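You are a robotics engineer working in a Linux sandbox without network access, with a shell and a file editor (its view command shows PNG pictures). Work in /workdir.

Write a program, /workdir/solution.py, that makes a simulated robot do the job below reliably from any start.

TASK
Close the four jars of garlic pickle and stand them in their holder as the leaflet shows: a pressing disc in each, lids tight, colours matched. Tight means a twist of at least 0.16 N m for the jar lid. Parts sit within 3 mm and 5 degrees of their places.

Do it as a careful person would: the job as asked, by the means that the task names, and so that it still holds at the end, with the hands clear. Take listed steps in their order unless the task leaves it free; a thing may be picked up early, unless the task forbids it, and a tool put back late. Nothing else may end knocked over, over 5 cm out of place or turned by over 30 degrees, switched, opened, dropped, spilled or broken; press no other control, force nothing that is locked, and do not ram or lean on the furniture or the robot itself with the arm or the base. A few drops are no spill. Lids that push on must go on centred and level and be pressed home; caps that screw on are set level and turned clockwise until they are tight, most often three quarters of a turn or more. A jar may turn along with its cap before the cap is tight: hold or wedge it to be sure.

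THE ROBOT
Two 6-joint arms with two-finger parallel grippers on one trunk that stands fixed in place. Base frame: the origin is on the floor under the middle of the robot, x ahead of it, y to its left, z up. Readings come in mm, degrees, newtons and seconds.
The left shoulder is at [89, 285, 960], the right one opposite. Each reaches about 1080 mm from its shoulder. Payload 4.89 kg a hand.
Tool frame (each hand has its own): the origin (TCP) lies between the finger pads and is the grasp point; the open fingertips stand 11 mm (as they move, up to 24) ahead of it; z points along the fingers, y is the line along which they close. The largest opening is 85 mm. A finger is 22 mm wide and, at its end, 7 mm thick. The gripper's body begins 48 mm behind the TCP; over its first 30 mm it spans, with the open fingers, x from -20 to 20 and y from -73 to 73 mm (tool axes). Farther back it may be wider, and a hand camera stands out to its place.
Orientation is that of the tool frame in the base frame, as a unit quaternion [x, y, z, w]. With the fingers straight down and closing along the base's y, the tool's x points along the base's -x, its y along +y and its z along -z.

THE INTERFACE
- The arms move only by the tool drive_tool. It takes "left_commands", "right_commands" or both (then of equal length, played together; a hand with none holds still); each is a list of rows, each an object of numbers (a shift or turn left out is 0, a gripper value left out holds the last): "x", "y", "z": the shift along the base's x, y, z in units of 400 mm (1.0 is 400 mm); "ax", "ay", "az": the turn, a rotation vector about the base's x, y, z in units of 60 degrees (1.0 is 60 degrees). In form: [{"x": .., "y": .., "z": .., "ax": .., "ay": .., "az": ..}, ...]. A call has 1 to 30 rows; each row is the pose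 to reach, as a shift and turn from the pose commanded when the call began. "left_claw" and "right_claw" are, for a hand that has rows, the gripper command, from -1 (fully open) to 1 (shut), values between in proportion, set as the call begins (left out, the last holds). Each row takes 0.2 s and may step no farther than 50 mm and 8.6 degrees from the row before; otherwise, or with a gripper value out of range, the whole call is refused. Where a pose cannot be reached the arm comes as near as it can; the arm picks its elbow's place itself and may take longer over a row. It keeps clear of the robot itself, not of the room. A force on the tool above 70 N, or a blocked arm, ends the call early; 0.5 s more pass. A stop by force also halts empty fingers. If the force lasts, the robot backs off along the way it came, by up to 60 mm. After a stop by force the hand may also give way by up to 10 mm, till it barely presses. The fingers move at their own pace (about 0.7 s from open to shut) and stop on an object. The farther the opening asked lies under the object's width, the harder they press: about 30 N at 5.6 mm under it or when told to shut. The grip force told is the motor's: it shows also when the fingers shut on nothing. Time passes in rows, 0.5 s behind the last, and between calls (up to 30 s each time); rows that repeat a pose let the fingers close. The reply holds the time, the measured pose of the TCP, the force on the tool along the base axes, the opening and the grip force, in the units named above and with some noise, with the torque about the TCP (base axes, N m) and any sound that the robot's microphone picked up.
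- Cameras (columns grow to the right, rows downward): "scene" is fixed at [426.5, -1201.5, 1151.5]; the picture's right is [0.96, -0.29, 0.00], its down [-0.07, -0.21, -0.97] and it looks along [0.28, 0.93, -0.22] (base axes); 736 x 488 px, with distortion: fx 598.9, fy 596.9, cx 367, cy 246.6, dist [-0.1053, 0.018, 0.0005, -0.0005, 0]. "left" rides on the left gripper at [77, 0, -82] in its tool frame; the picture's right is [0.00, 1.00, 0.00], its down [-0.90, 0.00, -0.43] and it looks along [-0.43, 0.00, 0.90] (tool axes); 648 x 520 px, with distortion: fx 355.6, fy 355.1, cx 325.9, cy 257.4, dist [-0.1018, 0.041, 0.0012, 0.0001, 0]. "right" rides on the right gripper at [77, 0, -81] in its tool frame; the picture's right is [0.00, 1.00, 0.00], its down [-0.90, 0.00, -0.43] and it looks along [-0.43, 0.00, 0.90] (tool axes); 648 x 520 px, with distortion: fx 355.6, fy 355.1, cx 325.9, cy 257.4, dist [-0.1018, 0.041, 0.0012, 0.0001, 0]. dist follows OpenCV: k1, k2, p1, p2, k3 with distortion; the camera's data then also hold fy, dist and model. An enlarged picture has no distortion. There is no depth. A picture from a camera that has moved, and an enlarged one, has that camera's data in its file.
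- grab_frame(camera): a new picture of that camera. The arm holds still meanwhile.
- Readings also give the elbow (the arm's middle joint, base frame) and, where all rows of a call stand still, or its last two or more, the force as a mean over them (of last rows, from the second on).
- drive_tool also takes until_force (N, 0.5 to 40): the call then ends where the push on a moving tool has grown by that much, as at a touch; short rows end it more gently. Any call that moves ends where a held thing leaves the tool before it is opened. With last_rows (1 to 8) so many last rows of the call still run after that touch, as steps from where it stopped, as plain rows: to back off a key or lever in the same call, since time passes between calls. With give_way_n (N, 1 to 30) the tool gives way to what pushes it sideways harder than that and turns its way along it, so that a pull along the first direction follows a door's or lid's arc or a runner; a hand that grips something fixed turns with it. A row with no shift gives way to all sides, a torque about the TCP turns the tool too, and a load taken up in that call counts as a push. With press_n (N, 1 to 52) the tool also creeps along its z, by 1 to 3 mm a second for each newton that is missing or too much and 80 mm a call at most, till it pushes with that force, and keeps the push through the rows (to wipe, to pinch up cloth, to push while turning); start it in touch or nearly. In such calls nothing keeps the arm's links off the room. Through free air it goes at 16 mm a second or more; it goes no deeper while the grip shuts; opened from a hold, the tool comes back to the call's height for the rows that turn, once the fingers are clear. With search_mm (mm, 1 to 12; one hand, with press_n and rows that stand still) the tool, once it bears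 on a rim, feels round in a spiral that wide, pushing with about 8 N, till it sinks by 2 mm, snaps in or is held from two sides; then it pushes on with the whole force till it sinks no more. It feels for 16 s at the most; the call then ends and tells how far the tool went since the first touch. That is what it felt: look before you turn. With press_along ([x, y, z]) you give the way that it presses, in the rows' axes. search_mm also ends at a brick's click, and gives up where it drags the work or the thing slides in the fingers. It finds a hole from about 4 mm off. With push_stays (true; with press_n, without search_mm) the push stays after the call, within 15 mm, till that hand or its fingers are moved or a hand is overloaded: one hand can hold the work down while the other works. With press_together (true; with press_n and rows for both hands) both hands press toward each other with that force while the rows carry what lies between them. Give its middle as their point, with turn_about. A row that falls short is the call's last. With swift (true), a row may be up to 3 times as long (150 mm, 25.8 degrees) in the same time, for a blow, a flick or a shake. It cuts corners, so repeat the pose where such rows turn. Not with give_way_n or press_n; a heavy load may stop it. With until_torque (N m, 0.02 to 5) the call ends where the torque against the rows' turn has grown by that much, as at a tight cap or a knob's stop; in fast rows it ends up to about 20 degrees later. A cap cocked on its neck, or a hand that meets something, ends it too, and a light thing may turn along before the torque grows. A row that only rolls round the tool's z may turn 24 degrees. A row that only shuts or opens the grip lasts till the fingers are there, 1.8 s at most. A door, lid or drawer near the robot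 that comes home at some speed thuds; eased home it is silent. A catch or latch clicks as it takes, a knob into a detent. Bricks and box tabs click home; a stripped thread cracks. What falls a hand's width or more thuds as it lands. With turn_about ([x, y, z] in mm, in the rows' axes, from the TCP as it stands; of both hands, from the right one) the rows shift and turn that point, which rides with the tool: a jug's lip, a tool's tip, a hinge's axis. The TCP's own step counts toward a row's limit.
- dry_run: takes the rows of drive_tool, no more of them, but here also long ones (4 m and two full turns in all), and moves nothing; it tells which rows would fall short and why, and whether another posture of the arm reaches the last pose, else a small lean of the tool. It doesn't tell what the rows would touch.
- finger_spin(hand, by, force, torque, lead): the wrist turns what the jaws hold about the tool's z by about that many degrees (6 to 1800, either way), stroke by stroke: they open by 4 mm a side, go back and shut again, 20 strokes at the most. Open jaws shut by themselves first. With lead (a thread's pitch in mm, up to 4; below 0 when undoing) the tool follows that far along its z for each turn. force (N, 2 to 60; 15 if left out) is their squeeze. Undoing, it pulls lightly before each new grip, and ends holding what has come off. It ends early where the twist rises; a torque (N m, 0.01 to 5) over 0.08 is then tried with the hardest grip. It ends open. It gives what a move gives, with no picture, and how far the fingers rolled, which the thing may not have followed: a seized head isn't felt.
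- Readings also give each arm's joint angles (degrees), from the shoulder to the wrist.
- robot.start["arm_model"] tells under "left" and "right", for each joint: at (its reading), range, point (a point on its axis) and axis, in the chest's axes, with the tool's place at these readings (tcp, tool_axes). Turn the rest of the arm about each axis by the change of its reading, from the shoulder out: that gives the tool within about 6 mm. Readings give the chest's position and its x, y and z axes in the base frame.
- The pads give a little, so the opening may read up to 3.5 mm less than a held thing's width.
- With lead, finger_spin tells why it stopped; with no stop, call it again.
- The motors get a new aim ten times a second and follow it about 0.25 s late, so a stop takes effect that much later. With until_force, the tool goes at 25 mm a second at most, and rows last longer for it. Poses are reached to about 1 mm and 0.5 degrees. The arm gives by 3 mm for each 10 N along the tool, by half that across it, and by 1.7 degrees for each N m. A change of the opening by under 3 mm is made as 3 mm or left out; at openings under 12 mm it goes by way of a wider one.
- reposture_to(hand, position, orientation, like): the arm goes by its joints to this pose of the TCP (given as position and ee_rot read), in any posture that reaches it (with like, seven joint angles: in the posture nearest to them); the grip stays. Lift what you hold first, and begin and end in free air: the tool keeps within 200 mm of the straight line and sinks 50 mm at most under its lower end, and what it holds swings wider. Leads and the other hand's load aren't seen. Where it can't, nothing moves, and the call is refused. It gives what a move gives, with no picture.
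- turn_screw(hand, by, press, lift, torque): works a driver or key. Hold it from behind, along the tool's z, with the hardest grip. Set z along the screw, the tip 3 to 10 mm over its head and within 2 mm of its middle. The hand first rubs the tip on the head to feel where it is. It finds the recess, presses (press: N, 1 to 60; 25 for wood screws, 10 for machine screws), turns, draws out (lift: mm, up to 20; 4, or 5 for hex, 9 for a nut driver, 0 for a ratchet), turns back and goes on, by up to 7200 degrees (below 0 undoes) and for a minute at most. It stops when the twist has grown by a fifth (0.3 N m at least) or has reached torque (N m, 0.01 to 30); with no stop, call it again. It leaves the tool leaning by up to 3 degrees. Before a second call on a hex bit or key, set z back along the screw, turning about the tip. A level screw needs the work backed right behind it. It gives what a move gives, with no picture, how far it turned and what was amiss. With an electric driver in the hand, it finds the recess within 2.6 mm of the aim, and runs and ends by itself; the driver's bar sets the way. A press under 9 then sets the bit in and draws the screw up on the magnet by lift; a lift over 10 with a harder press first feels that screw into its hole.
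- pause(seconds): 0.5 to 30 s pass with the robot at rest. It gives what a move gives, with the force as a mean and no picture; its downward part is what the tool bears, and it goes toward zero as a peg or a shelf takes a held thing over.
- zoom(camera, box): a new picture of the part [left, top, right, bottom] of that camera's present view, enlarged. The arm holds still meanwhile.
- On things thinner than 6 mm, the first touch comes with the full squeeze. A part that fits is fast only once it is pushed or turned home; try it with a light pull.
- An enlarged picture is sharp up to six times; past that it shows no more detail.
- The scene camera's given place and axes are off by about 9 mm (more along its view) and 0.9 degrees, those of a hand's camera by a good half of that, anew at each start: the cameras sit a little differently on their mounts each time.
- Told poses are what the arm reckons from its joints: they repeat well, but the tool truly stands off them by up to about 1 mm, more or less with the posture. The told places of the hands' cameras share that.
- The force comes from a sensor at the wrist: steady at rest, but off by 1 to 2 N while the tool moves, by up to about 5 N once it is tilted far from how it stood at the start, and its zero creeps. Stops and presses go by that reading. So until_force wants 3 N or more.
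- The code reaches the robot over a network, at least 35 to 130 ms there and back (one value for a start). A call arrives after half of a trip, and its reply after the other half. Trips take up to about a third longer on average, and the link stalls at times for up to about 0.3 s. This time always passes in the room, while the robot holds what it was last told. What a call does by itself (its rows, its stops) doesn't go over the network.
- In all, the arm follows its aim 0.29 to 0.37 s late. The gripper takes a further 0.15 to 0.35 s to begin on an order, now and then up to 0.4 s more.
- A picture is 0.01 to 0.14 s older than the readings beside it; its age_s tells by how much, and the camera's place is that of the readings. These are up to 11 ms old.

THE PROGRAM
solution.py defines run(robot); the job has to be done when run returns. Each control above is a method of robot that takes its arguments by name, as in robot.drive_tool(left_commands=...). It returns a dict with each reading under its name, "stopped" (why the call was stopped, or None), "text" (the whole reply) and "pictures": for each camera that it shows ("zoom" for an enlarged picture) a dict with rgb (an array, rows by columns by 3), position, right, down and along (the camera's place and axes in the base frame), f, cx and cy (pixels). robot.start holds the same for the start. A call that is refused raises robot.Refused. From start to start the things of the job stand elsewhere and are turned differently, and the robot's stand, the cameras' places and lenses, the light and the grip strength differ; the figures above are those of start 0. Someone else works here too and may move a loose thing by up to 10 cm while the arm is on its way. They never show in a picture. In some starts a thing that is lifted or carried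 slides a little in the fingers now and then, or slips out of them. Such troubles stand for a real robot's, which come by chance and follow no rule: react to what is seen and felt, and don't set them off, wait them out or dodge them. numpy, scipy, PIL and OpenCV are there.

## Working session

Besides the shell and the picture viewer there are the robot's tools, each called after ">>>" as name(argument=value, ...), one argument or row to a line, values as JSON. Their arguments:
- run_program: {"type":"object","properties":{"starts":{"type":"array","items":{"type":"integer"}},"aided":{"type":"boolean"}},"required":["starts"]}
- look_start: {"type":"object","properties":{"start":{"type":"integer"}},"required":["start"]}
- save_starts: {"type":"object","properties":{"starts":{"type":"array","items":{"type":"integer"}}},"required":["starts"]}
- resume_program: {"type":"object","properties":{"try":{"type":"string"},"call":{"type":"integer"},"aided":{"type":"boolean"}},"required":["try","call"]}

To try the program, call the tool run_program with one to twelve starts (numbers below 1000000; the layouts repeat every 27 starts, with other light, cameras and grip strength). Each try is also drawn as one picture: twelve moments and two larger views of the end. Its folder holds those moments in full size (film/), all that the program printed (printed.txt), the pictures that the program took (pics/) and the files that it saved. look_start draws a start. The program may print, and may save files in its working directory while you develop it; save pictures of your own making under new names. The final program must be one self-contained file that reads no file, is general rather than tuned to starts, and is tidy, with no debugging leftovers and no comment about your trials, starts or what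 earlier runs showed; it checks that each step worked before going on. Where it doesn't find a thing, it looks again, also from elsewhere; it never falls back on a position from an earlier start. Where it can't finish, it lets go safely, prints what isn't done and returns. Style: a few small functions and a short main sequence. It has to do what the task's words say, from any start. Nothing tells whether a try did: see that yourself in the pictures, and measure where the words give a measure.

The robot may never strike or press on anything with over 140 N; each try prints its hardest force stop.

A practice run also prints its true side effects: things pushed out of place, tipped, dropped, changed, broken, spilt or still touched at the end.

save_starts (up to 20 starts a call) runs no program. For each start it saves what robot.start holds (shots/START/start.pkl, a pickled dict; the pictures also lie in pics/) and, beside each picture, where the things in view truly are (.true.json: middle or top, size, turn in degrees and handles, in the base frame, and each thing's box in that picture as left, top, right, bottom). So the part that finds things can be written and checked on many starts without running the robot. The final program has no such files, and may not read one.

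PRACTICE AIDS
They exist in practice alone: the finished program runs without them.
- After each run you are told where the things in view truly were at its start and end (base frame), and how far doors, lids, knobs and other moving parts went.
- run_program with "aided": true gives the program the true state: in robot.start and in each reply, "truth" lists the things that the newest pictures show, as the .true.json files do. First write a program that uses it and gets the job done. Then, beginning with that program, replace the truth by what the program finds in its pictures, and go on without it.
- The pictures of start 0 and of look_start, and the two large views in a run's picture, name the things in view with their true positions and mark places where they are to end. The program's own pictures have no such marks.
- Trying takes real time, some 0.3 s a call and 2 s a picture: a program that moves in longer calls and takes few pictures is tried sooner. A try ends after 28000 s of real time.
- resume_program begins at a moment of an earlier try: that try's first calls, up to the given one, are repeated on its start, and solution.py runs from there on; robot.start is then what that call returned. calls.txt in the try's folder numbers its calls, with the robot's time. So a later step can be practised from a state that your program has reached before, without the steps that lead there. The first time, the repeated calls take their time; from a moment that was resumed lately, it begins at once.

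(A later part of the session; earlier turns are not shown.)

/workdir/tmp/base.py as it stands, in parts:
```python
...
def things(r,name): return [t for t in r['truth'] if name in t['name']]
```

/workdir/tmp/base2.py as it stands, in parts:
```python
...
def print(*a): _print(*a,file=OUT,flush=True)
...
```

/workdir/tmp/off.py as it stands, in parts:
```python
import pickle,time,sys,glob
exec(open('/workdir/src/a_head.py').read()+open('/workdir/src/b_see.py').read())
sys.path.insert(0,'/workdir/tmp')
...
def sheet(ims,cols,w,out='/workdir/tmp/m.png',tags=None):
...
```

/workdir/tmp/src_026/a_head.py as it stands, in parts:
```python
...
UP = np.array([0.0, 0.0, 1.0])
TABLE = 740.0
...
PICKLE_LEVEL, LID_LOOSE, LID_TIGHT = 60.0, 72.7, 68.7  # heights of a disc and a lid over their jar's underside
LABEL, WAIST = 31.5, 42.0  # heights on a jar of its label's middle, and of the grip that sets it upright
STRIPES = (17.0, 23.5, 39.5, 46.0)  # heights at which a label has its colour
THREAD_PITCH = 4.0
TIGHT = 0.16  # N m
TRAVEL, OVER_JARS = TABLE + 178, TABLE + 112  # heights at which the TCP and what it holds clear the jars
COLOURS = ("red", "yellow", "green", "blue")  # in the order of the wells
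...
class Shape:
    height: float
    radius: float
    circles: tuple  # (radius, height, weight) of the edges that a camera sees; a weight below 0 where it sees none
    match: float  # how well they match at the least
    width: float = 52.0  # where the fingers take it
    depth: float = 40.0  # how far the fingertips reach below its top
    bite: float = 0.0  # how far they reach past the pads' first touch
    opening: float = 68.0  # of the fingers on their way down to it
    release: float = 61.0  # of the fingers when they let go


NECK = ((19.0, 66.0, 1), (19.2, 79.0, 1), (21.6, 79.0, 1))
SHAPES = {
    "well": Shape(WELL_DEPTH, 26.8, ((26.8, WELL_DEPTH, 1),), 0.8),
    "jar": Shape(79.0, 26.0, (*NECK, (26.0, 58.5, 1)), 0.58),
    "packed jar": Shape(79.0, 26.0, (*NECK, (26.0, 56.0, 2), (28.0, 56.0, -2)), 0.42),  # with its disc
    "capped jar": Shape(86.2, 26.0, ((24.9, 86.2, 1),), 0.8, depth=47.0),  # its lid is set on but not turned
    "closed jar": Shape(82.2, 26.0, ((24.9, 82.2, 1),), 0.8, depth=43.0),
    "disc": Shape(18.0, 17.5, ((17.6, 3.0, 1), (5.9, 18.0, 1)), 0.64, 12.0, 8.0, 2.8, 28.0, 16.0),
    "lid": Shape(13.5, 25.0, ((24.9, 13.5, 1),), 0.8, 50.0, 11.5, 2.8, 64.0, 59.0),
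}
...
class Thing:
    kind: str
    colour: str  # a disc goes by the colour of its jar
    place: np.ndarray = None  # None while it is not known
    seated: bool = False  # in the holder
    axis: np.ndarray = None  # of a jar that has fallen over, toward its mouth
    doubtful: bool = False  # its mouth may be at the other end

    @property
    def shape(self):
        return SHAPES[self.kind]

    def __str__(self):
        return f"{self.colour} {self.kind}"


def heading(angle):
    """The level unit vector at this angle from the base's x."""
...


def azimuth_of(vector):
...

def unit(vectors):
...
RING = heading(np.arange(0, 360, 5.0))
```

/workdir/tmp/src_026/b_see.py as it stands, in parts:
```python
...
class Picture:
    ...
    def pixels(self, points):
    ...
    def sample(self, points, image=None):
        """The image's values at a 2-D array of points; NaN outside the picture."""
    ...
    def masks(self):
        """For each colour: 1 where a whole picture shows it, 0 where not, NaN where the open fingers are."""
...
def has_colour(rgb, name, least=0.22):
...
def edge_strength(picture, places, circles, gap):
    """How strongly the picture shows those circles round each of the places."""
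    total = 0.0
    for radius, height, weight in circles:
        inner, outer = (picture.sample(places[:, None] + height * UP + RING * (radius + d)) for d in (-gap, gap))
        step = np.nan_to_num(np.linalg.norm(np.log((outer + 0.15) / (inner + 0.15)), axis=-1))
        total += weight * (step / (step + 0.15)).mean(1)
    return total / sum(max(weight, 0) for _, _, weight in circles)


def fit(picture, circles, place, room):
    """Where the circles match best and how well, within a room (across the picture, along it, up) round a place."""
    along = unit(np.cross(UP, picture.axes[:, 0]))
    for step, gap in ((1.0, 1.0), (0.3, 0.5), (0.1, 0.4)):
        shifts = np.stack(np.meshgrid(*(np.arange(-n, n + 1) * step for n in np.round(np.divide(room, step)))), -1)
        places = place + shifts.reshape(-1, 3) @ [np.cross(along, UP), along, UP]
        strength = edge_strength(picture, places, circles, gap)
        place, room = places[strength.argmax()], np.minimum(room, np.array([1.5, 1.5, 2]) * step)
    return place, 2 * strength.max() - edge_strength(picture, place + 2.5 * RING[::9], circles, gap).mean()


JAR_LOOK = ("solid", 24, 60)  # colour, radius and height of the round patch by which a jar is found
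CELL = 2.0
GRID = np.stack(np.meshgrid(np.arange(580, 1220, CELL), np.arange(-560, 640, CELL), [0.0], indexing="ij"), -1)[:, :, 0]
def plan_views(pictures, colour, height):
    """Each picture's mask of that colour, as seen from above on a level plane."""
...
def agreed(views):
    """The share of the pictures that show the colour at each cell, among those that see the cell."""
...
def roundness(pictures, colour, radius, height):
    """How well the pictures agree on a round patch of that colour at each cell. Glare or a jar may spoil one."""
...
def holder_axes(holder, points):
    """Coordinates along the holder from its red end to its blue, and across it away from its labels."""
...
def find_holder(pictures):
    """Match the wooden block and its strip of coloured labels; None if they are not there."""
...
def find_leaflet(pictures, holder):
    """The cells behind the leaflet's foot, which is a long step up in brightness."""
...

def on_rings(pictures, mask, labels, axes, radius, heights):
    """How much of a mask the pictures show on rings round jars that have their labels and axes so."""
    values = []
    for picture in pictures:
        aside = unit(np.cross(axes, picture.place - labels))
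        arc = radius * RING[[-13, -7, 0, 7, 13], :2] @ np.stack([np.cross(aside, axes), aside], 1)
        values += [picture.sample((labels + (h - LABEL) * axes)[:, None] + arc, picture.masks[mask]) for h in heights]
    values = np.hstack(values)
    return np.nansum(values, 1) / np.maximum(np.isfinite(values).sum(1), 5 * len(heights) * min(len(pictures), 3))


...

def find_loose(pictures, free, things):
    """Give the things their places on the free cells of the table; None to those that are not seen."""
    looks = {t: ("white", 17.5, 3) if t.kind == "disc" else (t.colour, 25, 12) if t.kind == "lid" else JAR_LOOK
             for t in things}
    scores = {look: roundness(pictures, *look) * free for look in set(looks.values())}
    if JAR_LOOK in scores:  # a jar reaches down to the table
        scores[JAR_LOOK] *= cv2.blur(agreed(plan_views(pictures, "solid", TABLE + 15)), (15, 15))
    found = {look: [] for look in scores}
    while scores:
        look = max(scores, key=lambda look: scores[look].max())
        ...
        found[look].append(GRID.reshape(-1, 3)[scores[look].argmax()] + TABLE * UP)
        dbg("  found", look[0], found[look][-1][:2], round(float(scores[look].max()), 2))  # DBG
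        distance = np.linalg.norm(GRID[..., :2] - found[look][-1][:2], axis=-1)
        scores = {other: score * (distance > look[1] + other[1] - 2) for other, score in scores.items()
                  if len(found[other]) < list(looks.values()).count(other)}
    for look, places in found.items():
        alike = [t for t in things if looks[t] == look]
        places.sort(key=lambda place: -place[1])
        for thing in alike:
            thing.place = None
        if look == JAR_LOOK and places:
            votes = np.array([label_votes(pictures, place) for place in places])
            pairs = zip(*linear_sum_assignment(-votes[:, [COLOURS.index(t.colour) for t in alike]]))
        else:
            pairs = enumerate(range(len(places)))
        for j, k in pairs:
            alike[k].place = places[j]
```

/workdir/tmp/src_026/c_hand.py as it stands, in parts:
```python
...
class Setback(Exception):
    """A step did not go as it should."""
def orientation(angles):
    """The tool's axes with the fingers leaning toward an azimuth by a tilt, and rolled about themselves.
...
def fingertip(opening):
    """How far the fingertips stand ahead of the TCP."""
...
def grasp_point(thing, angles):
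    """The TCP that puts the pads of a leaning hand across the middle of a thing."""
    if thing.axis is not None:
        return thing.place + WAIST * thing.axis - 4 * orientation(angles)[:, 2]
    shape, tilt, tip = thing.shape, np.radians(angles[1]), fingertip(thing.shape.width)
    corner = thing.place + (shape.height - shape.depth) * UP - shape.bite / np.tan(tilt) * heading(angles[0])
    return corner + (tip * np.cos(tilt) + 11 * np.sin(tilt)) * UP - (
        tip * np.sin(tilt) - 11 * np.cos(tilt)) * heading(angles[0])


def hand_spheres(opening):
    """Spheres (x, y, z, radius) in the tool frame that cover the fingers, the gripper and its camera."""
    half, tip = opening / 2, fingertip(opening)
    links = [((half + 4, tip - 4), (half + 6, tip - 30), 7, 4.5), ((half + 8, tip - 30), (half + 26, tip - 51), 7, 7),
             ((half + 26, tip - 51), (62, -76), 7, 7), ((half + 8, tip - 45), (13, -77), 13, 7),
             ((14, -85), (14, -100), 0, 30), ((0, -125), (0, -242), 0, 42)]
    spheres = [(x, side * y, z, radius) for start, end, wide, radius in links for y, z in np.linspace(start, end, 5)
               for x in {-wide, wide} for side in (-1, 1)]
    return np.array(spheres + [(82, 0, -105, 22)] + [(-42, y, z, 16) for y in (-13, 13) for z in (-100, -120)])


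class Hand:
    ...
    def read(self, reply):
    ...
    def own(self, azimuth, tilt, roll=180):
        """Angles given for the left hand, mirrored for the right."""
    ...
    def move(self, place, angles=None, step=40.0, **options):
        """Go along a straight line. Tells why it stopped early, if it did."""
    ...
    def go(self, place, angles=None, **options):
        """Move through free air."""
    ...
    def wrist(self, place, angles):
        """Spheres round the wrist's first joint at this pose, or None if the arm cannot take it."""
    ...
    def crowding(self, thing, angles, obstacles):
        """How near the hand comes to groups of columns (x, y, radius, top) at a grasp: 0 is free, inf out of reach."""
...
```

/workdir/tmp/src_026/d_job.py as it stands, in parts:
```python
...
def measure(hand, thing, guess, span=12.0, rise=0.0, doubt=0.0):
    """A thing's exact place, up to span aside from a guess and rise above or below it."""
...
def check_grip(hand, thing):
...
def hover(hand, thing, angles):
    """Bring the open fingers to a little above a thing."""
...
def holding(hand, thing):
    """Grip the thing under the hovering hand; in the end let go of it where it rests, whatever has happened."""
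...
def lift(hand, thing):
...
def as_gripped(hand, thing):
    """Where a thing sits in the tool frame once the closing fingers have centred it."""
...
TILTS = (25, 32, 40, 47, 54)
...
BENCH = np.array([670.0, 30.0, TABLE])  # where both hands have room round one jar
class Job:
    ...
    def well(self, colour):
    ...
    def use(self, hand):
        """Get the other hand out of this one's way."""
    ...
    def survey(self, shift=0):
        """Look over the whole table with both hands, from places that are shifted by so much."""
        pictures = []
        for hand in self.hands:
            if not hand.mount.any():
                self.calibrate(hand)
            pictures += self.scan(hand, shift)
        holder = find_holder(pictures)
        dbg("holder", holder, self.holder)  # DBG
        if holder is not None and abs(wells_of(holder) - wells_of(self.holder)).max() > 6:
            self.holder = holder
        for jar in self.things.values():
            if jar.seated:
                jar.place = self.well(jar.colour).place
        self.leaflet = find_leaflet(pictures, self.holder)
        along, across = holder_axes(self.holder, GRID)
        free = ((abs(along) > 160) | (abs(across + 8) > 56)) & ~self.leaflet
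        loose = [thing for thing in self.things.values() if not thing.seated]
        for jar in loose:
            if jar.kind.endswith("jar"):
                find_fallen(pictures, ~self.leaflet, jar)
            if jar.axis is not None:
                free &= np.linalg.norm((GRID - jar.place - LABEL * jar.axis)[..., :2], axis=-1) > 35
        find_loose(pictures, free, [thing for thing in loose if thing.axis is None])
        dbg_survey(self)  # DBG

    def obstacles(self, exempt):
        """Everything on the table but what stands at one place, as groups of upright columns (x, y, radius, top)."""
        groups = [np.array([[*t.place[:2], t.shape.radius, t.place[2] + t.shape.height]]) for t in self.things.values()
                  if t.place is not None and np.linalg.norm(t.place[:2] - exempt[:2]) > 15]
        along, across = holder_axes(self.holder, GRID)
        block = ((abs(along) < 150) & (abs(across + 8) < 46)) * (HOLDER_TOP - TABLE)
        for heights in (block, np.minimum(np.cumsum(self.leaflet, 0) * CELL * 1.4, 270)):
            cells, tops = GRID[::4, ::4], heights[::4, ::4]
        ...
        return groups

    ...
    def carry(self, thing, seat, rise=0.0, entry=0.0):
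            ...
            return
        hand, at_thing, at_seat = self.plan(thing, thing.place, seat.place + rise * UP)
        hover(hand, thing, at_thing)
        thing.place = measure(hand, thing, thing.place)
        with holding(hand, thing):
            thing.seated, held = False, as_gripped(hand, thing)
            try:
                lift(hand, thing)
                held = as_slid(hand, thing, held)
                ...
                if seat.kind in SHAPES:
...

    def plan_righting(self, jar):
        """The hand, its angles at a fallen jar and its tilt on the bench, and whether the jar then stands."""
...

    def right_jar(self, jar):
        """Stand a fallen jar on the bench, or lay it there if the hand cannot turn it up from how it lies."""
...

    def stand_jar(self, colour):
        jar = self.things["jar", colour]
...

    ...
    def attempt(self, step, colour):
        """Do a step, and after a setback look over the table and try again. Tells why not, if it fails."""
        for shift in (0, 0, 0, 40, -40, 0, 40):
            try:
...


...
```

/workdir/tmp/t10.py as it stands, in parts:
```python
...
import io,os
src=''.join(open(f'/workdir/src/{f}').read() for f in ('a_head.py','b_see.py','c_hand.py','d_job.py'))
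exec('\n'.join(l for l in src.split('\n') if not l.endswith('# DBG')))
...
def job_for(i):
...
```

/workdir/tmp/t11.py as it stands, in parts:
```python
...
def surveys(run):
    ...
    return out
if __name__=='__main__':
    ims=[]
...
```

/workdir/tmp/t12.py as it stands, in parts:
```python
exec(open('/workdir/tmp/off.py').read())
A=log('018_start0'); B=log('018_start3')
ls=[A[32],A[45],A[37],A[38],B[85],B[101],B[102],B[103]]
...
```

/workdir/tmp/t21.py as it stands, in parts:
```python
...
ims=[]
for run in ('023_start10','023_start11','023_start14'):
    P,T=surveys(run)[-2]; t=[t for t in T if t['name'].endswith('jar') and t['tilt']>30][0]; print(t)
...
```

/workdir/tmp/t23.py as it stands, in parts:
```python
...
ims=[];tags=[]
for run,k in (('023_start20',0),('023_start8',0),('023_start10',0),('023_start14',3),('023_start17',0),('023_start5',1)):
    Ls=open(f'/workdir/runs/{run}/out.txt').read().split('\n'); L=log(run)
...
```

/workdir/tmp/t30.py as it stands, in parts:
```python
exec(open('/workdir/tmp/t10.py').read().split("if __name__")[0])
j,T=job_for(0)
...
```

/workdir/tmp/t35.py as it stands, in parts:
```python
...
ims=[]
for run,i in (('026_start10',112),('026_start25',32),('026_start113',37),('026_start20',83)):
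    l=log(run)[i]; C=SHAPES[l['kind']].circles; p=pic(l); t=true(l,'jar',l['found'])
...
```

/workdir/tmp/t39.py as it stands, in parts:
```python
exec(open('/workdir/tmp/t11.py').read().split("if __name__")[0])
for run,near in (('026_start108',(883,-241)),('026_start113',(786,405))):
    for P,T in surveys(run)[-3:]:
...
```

```bash
cd /workdir; python3 - <<'E'
def sub(p,*pairs):
    s=open(p).read()
    for a,b in pairs:
        assert s.count(a)==1,(p,a); s=s.replace(a,b)
    open(p,'w').write(s)
def between(p,a,b,new):
    s=open(p).read(); i=s.index(a); j=s.index(b,i); open(p,'w').write(s[:i]+new+s[j:])
sub('src/a_head.py',
("LABEL, WAIST = 31.5, 42.0  # heights on a jar of its label's middle, and of the grip that sets it upright\nSTRIPES = (17.0, 23.5, 39.5, 46.0)  # heights at which a label has its colour\n","LABEL = 31.5  # the height of its middle on a jar\n"),
("of the edges that a camera sees; a weight below 0 where it sees none","of the edges that a camera sees"),
("    release: float = 61.0  # of the fingers when they let go\n","    release: float = 61.0  # of the fingers when they let go\n    waist: float = 42.0  # the height at which they take it when it has fallen over\n    slack: float = 0.0  # how far it may then still lean when they let go\n"),
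("(*NECK, (26.0, 58.5, 1)), 0.58)","(*NECK, (26.0, 58.5, 1)), 0.6)"),
("(*NECK, (26.0, 56.0, 2), (28.0, 56.0, -2)), 0.42)","(*NECK, (17.6, 63.0, 0.5), (5.9, 78.0, 0.5)), 0.55)"),
("2.8, 28.0, 16.0)","2.8, 28.0, 16.0, 1.5, 40.0)"),("2.8, 64.0, 59.0)","2.8, 64.0, 59.0, 6.8, 60.0)"),
("# of a jar that has fallen over, toward its mouth\n    doubtful: bool = False  # its mouth may","# toward its top, if it has fallen over\n    doubtful: bool = False  # its top may"),
("        return SHAPES[self.kind]\n","""        shape = SHAPES[self.kind]
        if self.axis is None:
            return shape
        width = 2 * shape.radius
        return replace(shape, width=width, depth=40.0, opening=width + 22, release=width + 10)
"""))
sub('src/b_see.py',("sum(max(weight, 0) for _, _, weight in circles)","sum(weight for _, _, weight in circles)"))
between('src/b_see.py',"    along = unit(np.cross(UP, picture.axes[:, 0]))","JAR_LOOK = ",'''    along, best = unit(np.cross(UP, picture.axes[:, 0])), place[None]
    for step, gap, keep in ((1.0, 1.0, 40), (0.33, 0.5, 1), (0.1, 0.4, 1)):
        shifts = np.stack(np.meshgrid(*(np.arange(-n, n + 1) * step for n in np.round(np.divide(room, step)))), -1)
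        places = (best[:, None] + shifts.reshape(-1, 3) @ [np.cross(along, UP), along, UP]).reshape(-1, 3)
        strength = edge_strength(picture, places, circles, gap)
        best, room = places[np.argsort(-strength)[:keep]], np.minimum(room, np.array([0.7, 0.7, 1.0]) * step)
    return best[0], 2 * strength.max() - edge_strength(picture, best + 2.5 * RING[::9], circles, gap).mean()


''')
between('src/b_see.py',"def on_rings(","def find_loose(",'''def on_rings(pictures, mask, middles, axes, radius, offsets, spokes=(-65, -35, 0, 35, 65)):
    """How much of a mask the pictures show on rings at offsets along some axes. Spoke 0 faces the camera."""
    values = []
    for picture in pictures:
        aside = unit(np.cross(axes, picture.place - middles))
        arc = radius * heading(spokes)[:, :2] @ np.stack([np.cross(aside, axes), aside], 1)
        values += [picture.sample((middles + offset * axes)[:, None] + arc, picture.masks[mask]) for offset in offsets]
    values = np.hstack(values)
    return np.nansum(values, 1) / np.maximum(np.isfinite(values).sum(1), 3 * len(spokes) * len(offsets))


def banding(pictures, colour, labels, axes):
    """How well the pictures show a label's two stripes, the pale band between them and the pickle beyond."""
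    stripes, between, pickle = (on_rings(pictures, mask, labels, axes, 26, offsets) for mask, offsets in (
        (colour, (-14.5, -8, 8, 14.5)), (colour, (-3.5, 3.5)), ("solid", (-22.5, 22.5))))
    return (stripes - between) * pickle


def find_fallen(pictures, free, jar):
    """Give a jar its place and axis if it lies on the free cells, by refining many guesses."""
    chance = np.random.default_rng(0)
    cells = GRID[free & (agreed(plan_views(pictures, jar.colour, TABLE + 45)) > 0.4)]
    if not len(cells):
        return
    labels = chance.choice(cells, 12000) + np.outer(TABLE + 26 + abs(chance.normal(0, 15, 12000)), UP)
    axes = unit(chance.normal(0, (1, 1, 0.4), labels.shape))
    for spread in np.geomspace(5, 0.3, 13):
        lowest = labels[:, 2] - LABEL * abs(axes[:, 2]) - jar.shape.radius * np.hypot(axes[:, 0], axes[:, 1])
        scores = banding(pictures, jar.colour, labels, axes) * (lowest > TABLE - 4)
        best = np.argsort(-scores)[:40].repeat(25)
        label, axis = labels[best[0]], axes[best[0]]
        labels = labels[best] + chance.normal(0, spread, (len(best), 3))
        axes = unit(axes[best] + chance.normal(0, spread / 30, labels.shape))
    mouths = on_rings(pictures, "edges" if jar.kind == "jar" else jar.colour, label, np.array([axis, -axis]), 21.6,
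                      (38.5, 42.5, 46.5))
    dbg("  fallen?", jar, f"{scores.max():.2f}", label, (axis * 100).round(), (mouths * 100).round())  # DBG
    if scores.max() > 0.55 and abs(axis[2]) < 0.9:
        jar.axis, jar.doubtful = axis if mouths[0] > mouths[1] else -axis, np.ptp(mouths) < 0.12
        jar.place = label - LABEL * jar.axis


def find_perched(pictures, well, jar):
    """Give a lidded jar its place and axis if it leans in its well or stands on the well's rim."""
    near = np.linalg.norm((GRID - well)[..., :2], axis=-1) < 60
    heights = np.arange(86, 114, 4)
    scores = np.array([roundness(pictures, jar.colour, 25, height)[near] for height in heights])
    level, cell = np.unravel_index(scores.argmax(), scores.shape)
    top = GRID[near][cell] + (TABLE + heights[level]) * UP
    dbg("  perched?", jar, f"{scores.max():.2f}", top, top - well)  # DBG
    if scores.max() > 0.6 and np.linalg.norm(top - well - jar.shape.height * UP) > 8:
        jar.axis = unit(top - well)
        jar.place = top - jar.shape.height * jar.axis


def find_overturned(pictures, free, disc):
    """Give a disc its place and axis if it lies on its rim and its knob on the free cells."""
    cells = GRID[free & (agreed(plan_views(pictures, "white", TABLE + 14)) > 0.6)][:800]
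    if not len(cells):
        return
    plates = (cells + (TABLE + 14.5) * UP).repeat(36, 0)
    axes = np.tile(unit(RING[::2] - 0.84 * UP), (len(cells), 1))
    scores = sum(share * on_rings(pictures, "white", plates, axes, radius, [offset], np.arange(0, 360, 45))
                 for share, radius, offset in ((0.8, 15, 0), (0.2, 3, 12)))
    best = np.argsort(-scores)[:10]
    dbg("  overturned?", f"{scores.max():.2f}", plates[best].mean(0), (100 * axes[best].mean(0)).round())  # DBG
    if scores.max() > 0.6:
        disc.axis = unit(axes[best].mean(0))
        disc.place = plates[best].mean(0) - disc.shape.waist * disc.axis


''')
between('src/c_hand.py',"    if thing.axis is not None:\n        return thing.place + WAIST","def hand_spheres",'''    shape, tilt, tip = thing.shape, np.radians(abs(angles[1])), fingertip(thing.shape.width)
    over_corner = tip * np.cos(tilt) + 11 * np.sin(tilt)
    if thing.axis is not None:
        tcp = thing.place + shape.waist * thing.axis - (tip - 0.4 * shape.radius) * orientation(angles)[:, 2]
        return np.r_[tcp[:2], max(tcp[2], TABLE + 2 + over_corner)]
    corner = thing.place + (shape.height - shape.depth) * UP - shape.bite / np.tan(tilt) * heading(angles[0])
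    return corner + over_corner * UP - (tip * np.sin(tilt) - 11 * np.cos(tilt)) * heading(angles[0])


''')
between('src/d_job.py',"        along, across = holder_axes(self.holder, GRID)\n        free = ","    def obstacles(",'''        self.locate(pictures, [thing for thing in self.things.values() if not thing.seated])
        dbg_survey(self)  # DBG

    def locate(self, pictures, things):
        """Find things on the table, whether they stand or have fallen over."""
        along, across = holder_axes(self.holder, GRID)
        free = ((abs(along) > 160) | (abs(across + 8) > 56)) & ~self.leaflet
        for thing in things:
            thing.place, thing.axis, thing.doubtful = None, None, False
            if thing.kind.endswith("jar"):
                find_fallen(pictures, ~self.leaflet, thing)
        find_loose(pictures, free & clear_of(things), [thing for thing in things if thing.place is None])
        for thing in things:
            if thing.place is None and thing.kind == "disc":
                find_overturned(pictures, free & clear_of(things), thing)
            elif thing.place is None and thing.kind in ("capped jar", "closed jar"):
                find_perched(pictures, self.well(thing.colour).place, thing)

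''')
sub('src/b_see.py',("def find_loose(",'''def clear_of(things):
    """The cells that none of these things covers."""
    free = np.ones(GRID.shape[:2], bool)
    for thing in things:
        if thing.place is not None:
            middle = thing.place + (0 if thing.axis is None else thing.shape.height / 2 * thing.axis)
            free &= np.linalg.norm((GRID - middle)[..., :2], axis=-1) > thing.shape.radius + 9
    return free


def find_loose('''),
("on the free cells of the table; None to those that are not seen.","if they stand upright on the free cells."),
("        for thing in alike:\n            thing.place = None\n",""))
between('src/d_job.py',"    def plan_righting(","    def stand_jar(",'''    def plan_righting(self, thing, spot):
        """The hand, its angles at a fallen thing, and the tilt that stands it up; 0 if it has to be regrasped."""
        sure = not thing.doubtful or abs(thing.place[0] - BENCH[0]) < 40
        best, obstacles = (np.inf,), self.obstacles(thing.place)
        for hand, azimuth, tilt in product(self.hands, range(-370, -30, 10), range(-45, 50, 5)):
            angles = hand.own(azimuth, tilt)
            askew = abs(thing.axis @ heading(angles[0] + 90))
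            if askew > 0.4 or hand.wrist(np.r_[spot[:2], TRAVEL], angles * [1, 0, 1]) is None:
                continue
            fall = (azimuth_of([thing.axis[2], thing.axis @ heading(angles[0])]) + 135) % 360 - 135
            final = tilt + fall - thing.shape.slack
            final, cost = (final, final ** 2 / 100) if sure and 0 < final <= 75 else (0, 200)
            cost += hand.crowding(thing, angles, obstacles) + 150 * askew + tilt ** 2 / 70
            if cost < best[0]:
                best = (cost, hand, angles, final)
        if best[0] == np.inf:
            raise Setback(f"the fallen {thing} is out of reach")
        dbg("righting", thing, round(best[0], 1), best[1].name, *best[2:])  # DBG
        self.use(best[1])
        return best[1:]

    def set_upright(self, thing):
        """Stand a fallen thing at a free spot, or lay it there so that the next grasp can."""
        others = [t.place for t in self.things.values() if t is not thing and t.place is not None]
        spot = max((BENCH + [0, y, 0] for y in (0, 90, -90)),
                   key=lambda spot: min([100] + [np.linalg.norm(spot - place) for place in others]))
        hand, angles, tilt = self.plan_righting(thing, spot)
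        above = np.r_[spot[:2], TRAVEL]
        hand.go(above, hand.own(-45, 0))
        hand.go(above, angles * [1, 0, 1])
        hover(hand, thing, angles)
        with holding(hand, thing):
            lift(hand, thing)
            for angles in (angles * [1, 0, 1], hand.own(-40, 0), hand.own(-40, tilt)):
                hand.go(above, angles)
                check_grip(hand, thing)
            hand.go(spot + 90 * UP, step=25)
            hand.move(spot + 20 * UP, step=3, until_force=4)
            dbg("righted", hand.place, hand.force)  # DBG
        hand.go(hand.place, hand.own(-40, TILTS[0]))

''')
sub('src/d_job.py',
("""        hover(hand, thing, at_thing)
        thing.place = measure(hand, thing, thing.place)
        with holding(hand, thing):
            thing.seated, held = False, as_gripped(hand, thing)
""","""        hover(hand, thing, at_thing)
        thing.seated = False
        thing.place = measure(hand, thing, thing.place)
        with holding(hand, thing):
            held = as_gripped(hand, thing)
"""),
("""                for jar in self.things.values():
                    if jar.axis is not None:
                        self.right_jar(jar)
""","""                for thing in self.things.values():
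                    if thing.axis is not None:
                        self.set_upright(thing)
                        raise Setback(f"the {thing} keeps falling over")
"""),
("(0, 0, 0, 40, -40, 0, 40)","(0, 0, 0, 40, -40) * 2"))
E
./build.sh; cat > tmp/t31.py <<'E'
exec(open('/workdir/tmp/t11.py').read().split("if __name__")[0])
exec(open('/workdir/tmp/t10.py').read().split("if __name__")[0])
def dbg(*a):
    if a[0] not in ('  found','holder'): print(*a)
src=''.join(open(f'/workdir/src/{f}').read() for f in ('a_head.py','b_see.py','c_hand.py','d_job.py')); exec(src)
def dbg_survey(j): pass
for run,kind,loose,discs in (('023_start10','closed jar',['yellow'],0),('023_start11','jar',COLOURS,4),('023_start14','closed jar',['red'],0),('018_start0','jar',['green','blue'],4),
     ('026_start25','capped jar',['yellow','green'],0),('026_start108','jar',[],2),('026_start113','jar',[],1)):
  for P,T in surveys(run)[-(3 if run>'026' else 1):]:
    print('###',run,[(t['name'].split()[-1],np.round(t['centre']),t['tilt'],t['yaw']) for t in T if t['tilt']>10 and t['name']!='leaflet'][:1])
    j,_=job_for(0); j.holder=find_holder(P)
    for h in j.hands: h.mount=np.ones(6)
    j.scan=lambda hand,shift: P[:6] if hand.name=='left' else P[6:]
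    for (k,c),t in list(j.things.items()):
        if k=='jar': t.kind=kind; t.seated=c not in loose
        elif kind!='jar' or k=='disc' and COLOURS.index(c)>=discs: del j.things[k,c]
    t0=time.time(); j.survey()
    for t in j.things.values():
        if t.axis is not None: j.plan_righting(t,BENCH)
    print('t',round(time.time()-t0))
E
python3 tmp/t31.py
```

```text
1009 solution.py
### 023_start10 [('jar', array([620., -36., 766.]), 90, -36.0)]
  fallen? yellow closed jar 0.69 [623.39 -29.53 766.23] [60. 80. -2.] [  1. 100.]
righting yellow closed jar 54.0 left [-130.  -35.  180.] 53.97438430460568
t 5
### 023_start11 [('jar', array([ 831., -207.,  766.]), 90, 58.0)]
  fallen? red jar 0.91 [ 824.95 -200.95  766.3 ] [ 85. -52.  -7.] [60. 45.]
  fallen? yellow jar 0.18 [763.97 290.07 775.02] [88. 48.  6.] [27. 66.]
  fallen? green jar 0.25 [835.    20.9  765.69] [99.  6. -9.] [60. 43.]
  fallen? blue jar 0.15 [951.25 354.32 777.08] [31. 51. 80.] [26. 66.]
righting red jar 68.7 right [ 330.  -25. -180.] 68.81661512458263
t 8
### 023_start14 [('jar', array([857., 171., 777.]), 70, 160.0)]
  fallen? red closed jar 0.93 [849.16 171.53 774.28] [93. -7. 36.] [100.   0.]
righting red closed jar 70.8 left [-350.  -10.  180.] 58.395377121977276
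t 4
### 018_start0 [('jar', array([629., 387., 766.]), 90, -48.0)]
  fallen? green jar 0.74 [620.51 380.6  766.31] [-75. -66.   4.] [42. 57.]
  fallen? blue jar 0.12 [1040.33  186.6   796.77] [-35.  12. -93.] [51. 17.]
righting green jar 54.1 left [-320.  -40.  180.] 52.42820135040034
t 7
### 026_start25 [('jar', array([863.,  82., 792.]), 19, -95.0)]
  fallen? yellow capped jar 0.30 [855.28 108.51 771.49] [ 39. -88.  28.] [87.  1.]
  fallen? green capped jar 0.30 [878.41   7.32 805.34] [  2. -79. -61.] [ 0. 70.]
  perched? yellow capped jar 0.76 [858.  68. 842.] [ -4.99 -25.65  96.  ]
  perched? green capped jar 0.95 [874.  22. 834.] [ 0.99 -0.35 88.  ]
righting yellow capped jar 2.1 left [-100.   -5.  180.] 10.224350309644336
t 9
### 026_start25 [('jar', array([863.,  82., 792.]), 19, -95.0)]
  fallen? yellow capped jar 0.37 [865.04  45.18 807.74] [10. 93. 35.] [87. 15.]
  fallen? green capped jar 0.33 [878.41  38.32 807.04] [ -8.  88. -47.] [ 0. 70.]
  perched? yellow capped jar 0.77 [856.  68. 842.] [ -6.99 -25.65  96.  ]
  perched? green capped jar 0.97 [876.  20. 826.] [ 2.99 -2.35 80.  ]
righting yellow capped jar 4.8 left [-110.   -5.  180.] 10.428079120261032
t 9
### 026_start25 [('jar', array([863.,  82., 792.]), 19, -95.0)]
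  fallen? yellow capped jar 0.42 [868.15  45.19 805.27] [-18.  96.  23.] [100.   8.]
  fallen? green capped jar 0.38 [871.7   33.93 803.68] [ 33. -74.  58.] [69.  0.]
  perched? yellow capped jar 0.75 [860.  70. 838.] [ -2.99 -23.65  92.  ]
  perched? green capped jar 0.98 [874.  20. 830.] [ 0.99 -2.35 84.  ]
righting yellow capped jar 3.1 left [-100.   -5.  180.] 9.50975337244816
t 9
### 026_start108 [('disc', array([ 883., -241.,  750.]), 130, 39.0)]
  overturned? 0.82 [999.  281.6 754.5] [ 27. -56. -64.]
  overturned? 0.79 [995.6 216.8 754.5] [-72.  -3. -64.]
righting red disc 232.7 left [-230.  -20.  180.] 0
righting yellow disc 183.6 left [-170.  -25.  180.] 67.15962594138227
t 4
### 026_start108 [('disc', array([ 883., -241.,  750.]), 130, 39.0)]
  overturned? 0.82 [1014.2  176.4  754.5] [-34. -61. -64.]
  overturned? 0.80 [1013.2  232.4  754.5] [-16. -36. -64.]
righting red disc 793.1 left [-330.   30.  180.] 0
righting yellow disc 561.5 left [-250.  -35.  180.] 0
t 4
### 026_start108 [('disc', array([ 883., -241.,  750.]), 130, 39.0)]
  overturned? 0.77 [990.2 247.8 754.5] [-76.  -4. -64.]
  overturned? 0.75 [996.8 199.4 754.5] [-43.  -1. -64.]
righting red disc 376.6 left [-180.  -30.  180.] 60.245563824727185
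righting yellow disc 627.7 left [-180.  -20.  180.] 0
t 5
### 026_start113 [('disc', array([786., 405., 750.]), 130, -20.0)]
  overturned? 0.76 [1043.   230.   754.5] [ 29. -69. -64.]
righting red disc 237.1 left [-240.  -40.  180.] 0
t 3
### 026_start113 [('disc', array([786., 405., 750.]), 130, -20.0)]
  overturned? 0.73 [1044.6  223.2  754.5] [  8. -67. -64.]
righting red disc 295.4 left [-230.  -35.  180.] 0
t 3
### 026_start113 [('disc', array([786., 405., 750.]), 130, -20.0)]
  overturned? 0.80 [1036.  -144.6  754.5] [-76.  -4. -64.]
righting red disc 137.0 right [ 180.  -45. -180.] 45.15921164302466
t 3
```

```bash
cd /workdir; cat > tmp/t40.py <<'E'
exec(open('/workdir/tmp/t11.py').read().split("if __name__")[0])
ims=[]
for run in ('026_start108','026_start113'):
    P,T=surveys(run)[-1]; lf=find_leaflet(P,find_holder(P))
    a=agreed(plan_views(P,'white',TABLE+14)); im=np.repeat(a[...,None],3,-1)*200; im[...,2]+=lf*55
    ims.append(np.clip(im,0,255).astype(np.uint8)[::-1,::-1])
    im=np.nan_to_num(np.nanmedian([p.sample(GRID+742*UP) for p in P],0))*140
    ims.append(np.clip(im,0,255).astype(np.uint8)[::-1,::-1])
sheet(ims,2,600)
E
python3 tmp/t40.py 2>/dev/null
```

```text
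(no output)
```

View /workdir/tmp/m.png

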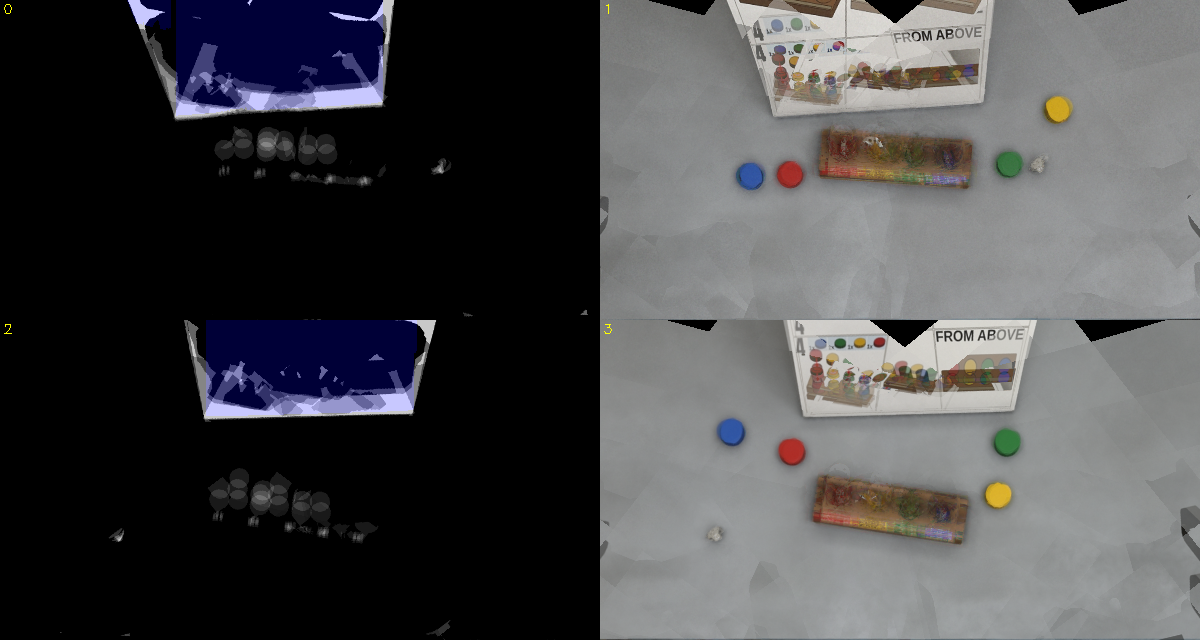

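```bash
cd /workdir; cat > tmp/t41.py <<'E'
exec(open('/workdir/tmp/t11.py').read().split("if __name__")[0])
def pale(p):
    rgb = cv2.GaussianBlur(p.rgb, (0, 0), 0.7); light = rgb.mean(-1); anyc=has_colour(rgb,'any')
    table = np.where(anyc | (light < 0.6), 1, light)
    rel = light * 100 / cv2.medianBlur(np.clip(table * 100, 1, 255).astype(np.uint8), 91)
    p.masks['pale']=(np.clip((rel-1.03)/0.1,0,1)*~anyc+0*p.masks['white']).astype(np.float32); p.rel=rel
ims=[]
SP=np.arange(0,360,45)
for run,near in (('026_start108',(883,-241,750)),('026_start113',(786,405,750))):
  for k,(P,T) in enumerate(surveys(run)[-4:]):
    for p in P: pale(p)
    c=np.array(near); n=0
    if k==3:
      for p in sorted(P,key=lambda p:np.linalg.norm(p.place-c)):
        u=p.pixels(c).astype(int); r=int(355*35/np.linalg.norm(p.place-c))
        if r<u[0]<648-r and r<u[1]<400-r and n<7:
            a=np.nan_to_num(p.masks['pale'])[u[1]-r:u[1]+r,u[0]-r:u[0]+r]; b=p.rel[u[1]-r:u[1]+r,u[0]-r:u[0]+r]
            ims.append(cv2.resize(np.repeat(np.clip(np.vstack([a*255,b*150]),0,255).astype(np.uint8)[...,None],3,-1),(150,300))); n+=1
      while len(ims)%7: ims.append(ims[0]*0)
    h=find_holder(P); lf=find_leaflet(P,h); along, across = holder_axes(h, GRID)
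    free = ((abs(along) > 160) | (abs(across + 8) > 56)) & ~lf
    m=agreed(plan_views(P,'pale',TABLE+14)); cells=GRID[free&(m>.45)]
    plates = (cells + (TABLE + 14.5) * UP).repeat(18, 0); axes = np.tile(unit(RING[::4] - 0.84 * UP), (len(cells), 1))
    sc=np.concatenate([sum(sh*on_rings(P,mk,plates[i:i+30000],axes[i:i+30000],r,[o],SP) for sh,mk,r,o in ((1,'pale',15,0),(-1,'pale',22,0),(.2,'pale',3,12),(-.2,'pale',3,-14))) for i in range(0,len(plates),30000)])
    d=np.linalg.norm(plates[:,:2]-c[:2],axis=1); b=np.argsort(-sc*(d<25))[:5]
    print(run,len(cells),'true',sc[b[0]].round(2),plates[b].mean(0),azimuth_of(axes[b].mean(0)).round(),'pred centre',(plates[b].mean(0)+7.5*unit(axes[b].mean(0))).round(),'false',sc[d>25].max().round(2))
sheet(ims,7,150)
E
python3 tmp/t41.py
```

```text
026_start108 2077 true 0.48 [ 886.8 -236.   754.5] -124.0 pred centre [ 884. -241.  750.] false 0.55
026_start108 2403 true 0.5 [ 887.2 -236.8  754.5] -124.0 pred centre [ 884. -242.  750.] false 0.49
026_start108 3038 true 0.51 [ 887.6 -236.8  754.5] -128.0 pred centre [ 884. -241.  750.] false 0.5
026_start108 2047 true 0.47 [ 887.6 -236.8  754.5] -128.0 pred centre [ 884. -241.  750.] false 0.52
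026_start113 1949 true 0.25 [778.  399.2 754.5] 35.0 pred centre [782. 402. 749.] false 0.46
026_start113 2283 true 0.33 [783.2 404.8 754.5] -20.0 pred centre [784. 404. 747.] false 0.45
026_start113 2004 true 0.28 [778.8 397.2 754.5] 32.0 pred centre [784. 400. 749.] false 0.48
026_start113 2072 true 0.25 [778.8 400.  754.5] 21.0 pred centre [783. 402. 749.] false 0.46
```

View /workdir/tmp/m.png

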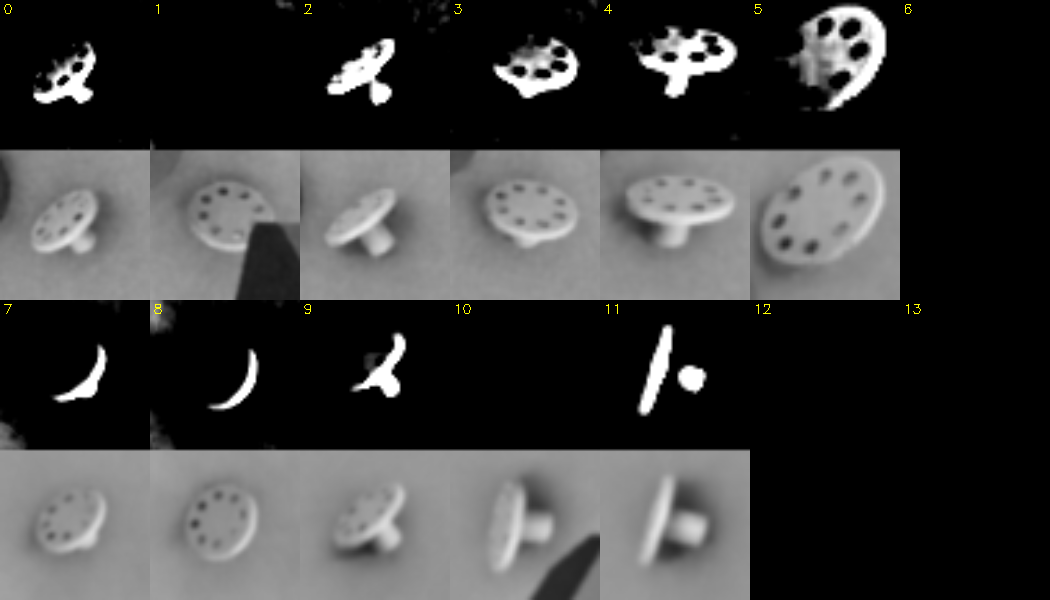

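```bash
cd /workdir; cat > tmp/t41.py <<'E'
exec(open('/workdir/tmp/t11.py').read().split("if __name__")[0])
SP=np.arange(0,360,45)
V={'edge':((1,'edges',17.5,0),(-1,'edges',26,0)),'edge+knob':((1,'edges',17.5,0),(-1,'edges',26,0),(.3,'edges',6,15),(-.3,'edges',6,-18)),
   'light':((1,'light',16,0),(-1,'light',21,0)),'both':((1,'edges',17.5,0),(-1,'edges',26,0),(.3,'edges',6,15),(-.3,'edges',6,-18),(1,'light',16,0),(-1,'light',21,0))}
for run,near in (('026_start108',(883,-241,750)),('026_start113',(786,405,750))):
  for k,(P,T) in enumerate(surveys(run)[-3:]):
    c=np.array(near)
    h=find_holder(P); lf=find_leaflet(P,h); along, across = holder_axes(h, GRID)
    free = ((abs(along) > 165) | (abs(across + 8) > 62)) & ~(cv2.dilate(np.uint8(lf),np.ones((11,11)))>0)
    for t in T:
        if t['name'].endswith('lid'): free&=np.linalg.norm(GRID[...,:2]-t['centre'][:2],axis=-1)>34
    m=cv2.blur(agreed(plan_views(P,'edges',TABLE+14)),(13,13)); near_=np.linalg.norm(GRID[...,:2]-c[:2],axis=-1)<12
    cells=GRID[free&(m>.33)]; print(run,'edges at disc',m[near_].max().round(2),'table',np.median(m[free]).round(2),len(cells))
    cells=cells[np.argsort(-m[free&(m>.33)])[:8000]]
    plates = (cells + (TABLE + 14.5) * UP).repeat(12, 0); axes = np.tile(unit(RING[::6] - 0.84 * UP), (len(cells), 1))
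    d=np.linalg.norm(plates[:,:2]-c[:2],axis=1)
    for name,v in V.items():
        sc=np.concatenate([sum(sh*on_rings(P,mk,plates[i:i+30000],axes[i:i+30000],r,[o],SP) for sh,mk,r,o in v) for i in range(0,len(plates),30000)])
        b=np.argsort(-sc*(d<25))[:3]; f=np.argmax(sc*(d>25))
        print('  ',name,'true',sc[b[0]].round(2),azimuth_of(axes[b].mean(0)).round(),(plates[b].mean(0)+7.5*unit(axes[b].mean(0))).round(),'false',sc[f].round(2),plates[f,:2])
E
python3 tmp/t41.py
```

```text
026_start108 edges at disc 0.68 table 0.26 16818
   edge true 0.31 -90.0 [ 885. -240.  749.] false 0.23 [1174. -140.]
   edge+knob true 0.38 -120.0 [ 882. -238.  750.] false 0.28 [1180. -142.]
   light true 0.17 -45.0 [ 891. -231.  749.] false 0.24 [1194. -138.]
   both true 0.46 -120.0 [ 884. -241.  750.] false 0.41 [878. 298.]
026_start108 edges at disc 0.67 table 0.26 15953
   edge true 0.28 -120.0 [ 882. -238.  750.] false 0.24 [1102.  322.]
   edge+knob true 0.35 -120.0 [ 882. -238.  750.] false 0.29 [1106.  342.]
   light true 0.18 -30.0 [ 898. -229.  748.] false 0.29 [1060.  162.]
   both true 0.48 -120.0 [ 886. -242.  750.] false 0.45 [878. 296.]
026_start108 edges at disc 0.69 table 0.26 13841
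   edge true 0.3 -90.0 [ 883. -238.  749.] false 0.25 [1136.  312.]
   edge+knob true 0.35 -101.0 [ 882. -239.  749.] false 0.32 [ 586. -256.]
   light true 0.16 -139.0 [ 883. -238.  749.] false 0.26 [880. 298.]
   both true 0.45 -120.0 [ 885. -241.  750.] false 0.42 [880. 298.]
026_start113 edges at disc 0.68 table 0.13 7826
   edge true 0.28 90.0 [792. 410. 749.] false 0.28 [1086. -198.]
   edge+knob true 0.39 -140.0 [786. 404. 750.] false 0.35 [1086. -198.]
   light true 0.17 -150.0 [784. 406. 750.] false 0.27 [1090.  240.]
   both true 0.55 -150.0 [785. 406. 750.] false 0.43 [1156.  250.]
026_start113 edges at disc 0.68 table 0.13 7811
   edge true 0.29 80.0 [791. 410. 750.] false 0.25 [1150.  244.]
   edge+knob true 0.39 -140.0 [788. 404. 750.] false 0.38 [582.  42.]
   light true 0.15 -150.0 [784. 406. 750.] false 0.26 [1124. -210.]
   both true 0.53 -150.0 [784. 405. 750.] false 0.42 [978. 410.]
026_start113 edges at disc 0.67 table 0.13 7960
   edge true 0.29 60.0 [788. 406. 748.] false 0.23 [1040.  244.]
   edge+knob true 0.39 -161.0 [786. 406. 749.] false 0.3 [1040.  244.]
   light true 0.15 -123.0 [788. 404. 749.] false 0.24 [1108. -202.]
   both true 0.51 -160.0 [784. 407. 750.] false 0.43 [1100. -200.]
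```

```bash
cd /workdir; cat > tmp/t41.py <<'E'
exec(open('/workdir/tmp/t11.py').read().split("if __name__")[0])
SP=np.arange(0,360,22.5)
V=((1,'edges',17.5,0),(-1,'edges',26,0),(.3,'edges',6,15),(-.3,'edges',6,-18),(1,'light',16,0),(-1,'light',21,0))
ims=[]
for run,near in (('026_start108',(883,-241,750)),('026_start113',(786,405,750))):
  for k,(P,T) in enumerate(surveys(run)[-6:]):
    c=np.array(near)
    h=find_holder(P); lf=find_leaflet(P,h); along, across = holder_axes(h, GRID)
    free = ((abs(along) > 160) | (abs(across + 8) > 56)) & ~lf
    for t in T:
        if t['name'].endswith('lid'): free&=np.linalg.norm(GRID[...,:2]-t['centre'][:2],axis=-1)>34
    d=np.linalg.norm(GRID[...,:2]-c[:2],axis=-1); s=''
    w=cv2.dilate(agreed(plan_views(P,'white',TABLE+20)),np.ones((15,15)))
    for rad in (17,21):
        r=roundness(P,'edges',rad,12)*free; f=np.argmax(r*(d>30)); s+=f' r{rad}: {r[d<30].max():.2f} false {r.flat[f]:.2f} {GRID.reshape(-1,3)[f,:2]} w {w[d<8].min():.2f} {w.flat[f]:.2f}'
    spot=GRID.reshape(-1,3)[np.argmax(r*(d<30))]
    cells=GRID[np.linalg.norm(GRID-spot,axis=-1)<12]
    plates = (cells + (TABLE + 14.5) * UP).repeat(36, 0); axes = np.tile(unit(RING[::2] - 0.84 * UP), (len(cells), 1))
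    sc=sum(sh*on_rings(P,mk,plates,axes,r,[o],SP) for sh,mk,r,o in V); b=np.argsort(-sc)[:10]; ax=unit(axes[b].mean(0)); pl=plates[b].mean(0)
    other=sc[axes@ax<.7].max()
    print(run,s,'|',sc.max().round(2),other.round(2),azimuth_of(ax).round(),(pl+7.5*ax).round())
    if k==5:
      n=0
      for p in sorted(P,key=lambda p:np.linalg.norm(p.place-c)):
        u=p.pixels(c).astype(int); r=int(355*30/np.linalg.norm(p.place-c))
        if r<u[0]<648-r and r<u[1]<400-r and n<5:
            im=cv2.resize(np.clip(p.rgb[u[1]-r:u[1]+r,u[0]-r:u[0]+r]*130,0,255).astype(np.uint8),(200,200),interpolation=cv2.INTER_CUBIC); n+=1
            e1=unit(np.cross(ax,UP)); e2=np.cross(ax,e1); ring=RING[::3,:2]@[e1,e2]
            for q in p.pixels(np.r_[pl+17.5*ring,pl+16.5*ax+6*ring]): cv2.circle(im,tuple(((q-u+r+.5)*100/r).astype(int)),1,(255,0,0),-1)
            ims.append(im)
sheet(ims,5,200)
E
python3 tmp/t41.py
```

```text
026_start108  r17: 0.38 false 0.40 [1112.  172.] w 0.94 0.00 r21: 0.40 false 0.36 [1192. -124.] w 0.94 0.50 | 0.48 0.31 -130.0 [ 883. -240.  750.]
026_start108  r17: 0.38 false 0.39 [1112.  174.] w 0.97 0.00 r21: 0.41 false 0.37 [1190. -124.] w 0.97 0.50 | 0.49 0.32 -130.0 [ 883. -240.  750.]
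026_start108  r17: 0.38 false 0.36 [1142.  314.] w 0.99 0.33 r21: 0.40 false 0.32 [992. 292.] w 0.99 1.00 | 0.5 0.32 -129.0 [ 882. -239.  750.]
026_start108  r17: 0.37 false 0.42 [1182. -142.] w 0.87 0.33 r21: 0.40 false 0.41 [1182. -138.] w 0.87 0.33 | 0.5 0.35 -130.0 [ 883. -240.  750.]
026_start108  r17: 0.37 false 0.39 [1112.  174.] w 0.94 0.00 r21: 0.40 false 0.36 [1190. -124.] w 0.94 0.50 | 0.47 0.31 -130.0 [ 884. -241.  750.]
026_start108  r17: 0.37 false 0.32 [ 992. -244.] w 1.00 0.00 r21: 0.40 false 0.31 [1110.  308.] w 1.00 0.55 | 0.48 0.33 -130.0 [ 883. -240.  750.]
026_start113  r17: 0.43 false 0.36 [1160.  248.] w 0.86 0.67 r21: 0.45 false 0.35 [1156.  242.] w 0.86 0.33 | 0.57 0.36 -145.0 [786. 404. 750.]
026_start113  r17: 0.44 false 0.37 [1158.  248.] w 1.00 0.67 r21: 0.45 false 0.34 [1154.  242.] w 1.00 0.33 | 0.59 0.37 -145.0 [786. 404. 750.]
026_start113  r17: 0.44 false 0.37 [958. 378.] w 1.00 0.00 r21: 0.48 false 0.34 [958. 374.] w 1.00 0.00 | 0.58 0.36 -144.0 [785. 404. 750.]
026_start113  r17: 0.40 false 0.37 [ 968. -140.] w 1.00 0.00 r21: 0.42 false 0.33 [ 954. -144.] w 1.00 0.00 | 0.58 0.35 -144.0 [785. 405. 750.]
026_start113  r17: 0.44 false 0.36 [1160.  248.] w 0.87 0.65 r21: 0.45 false 0.34 [1154.  242.] w 0.87 0.33 | 0.56 0.35 -143.0 [786. 404. 750.]
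026_start113  r17: 0.43 false 0.37 [958. 374.] w 1.00 0.00 r21: 0.47 false 0.34 [958. 372.] w 1.00 0.00 | 0.57 0.37 -144.0 [785. 404. 750.]
```

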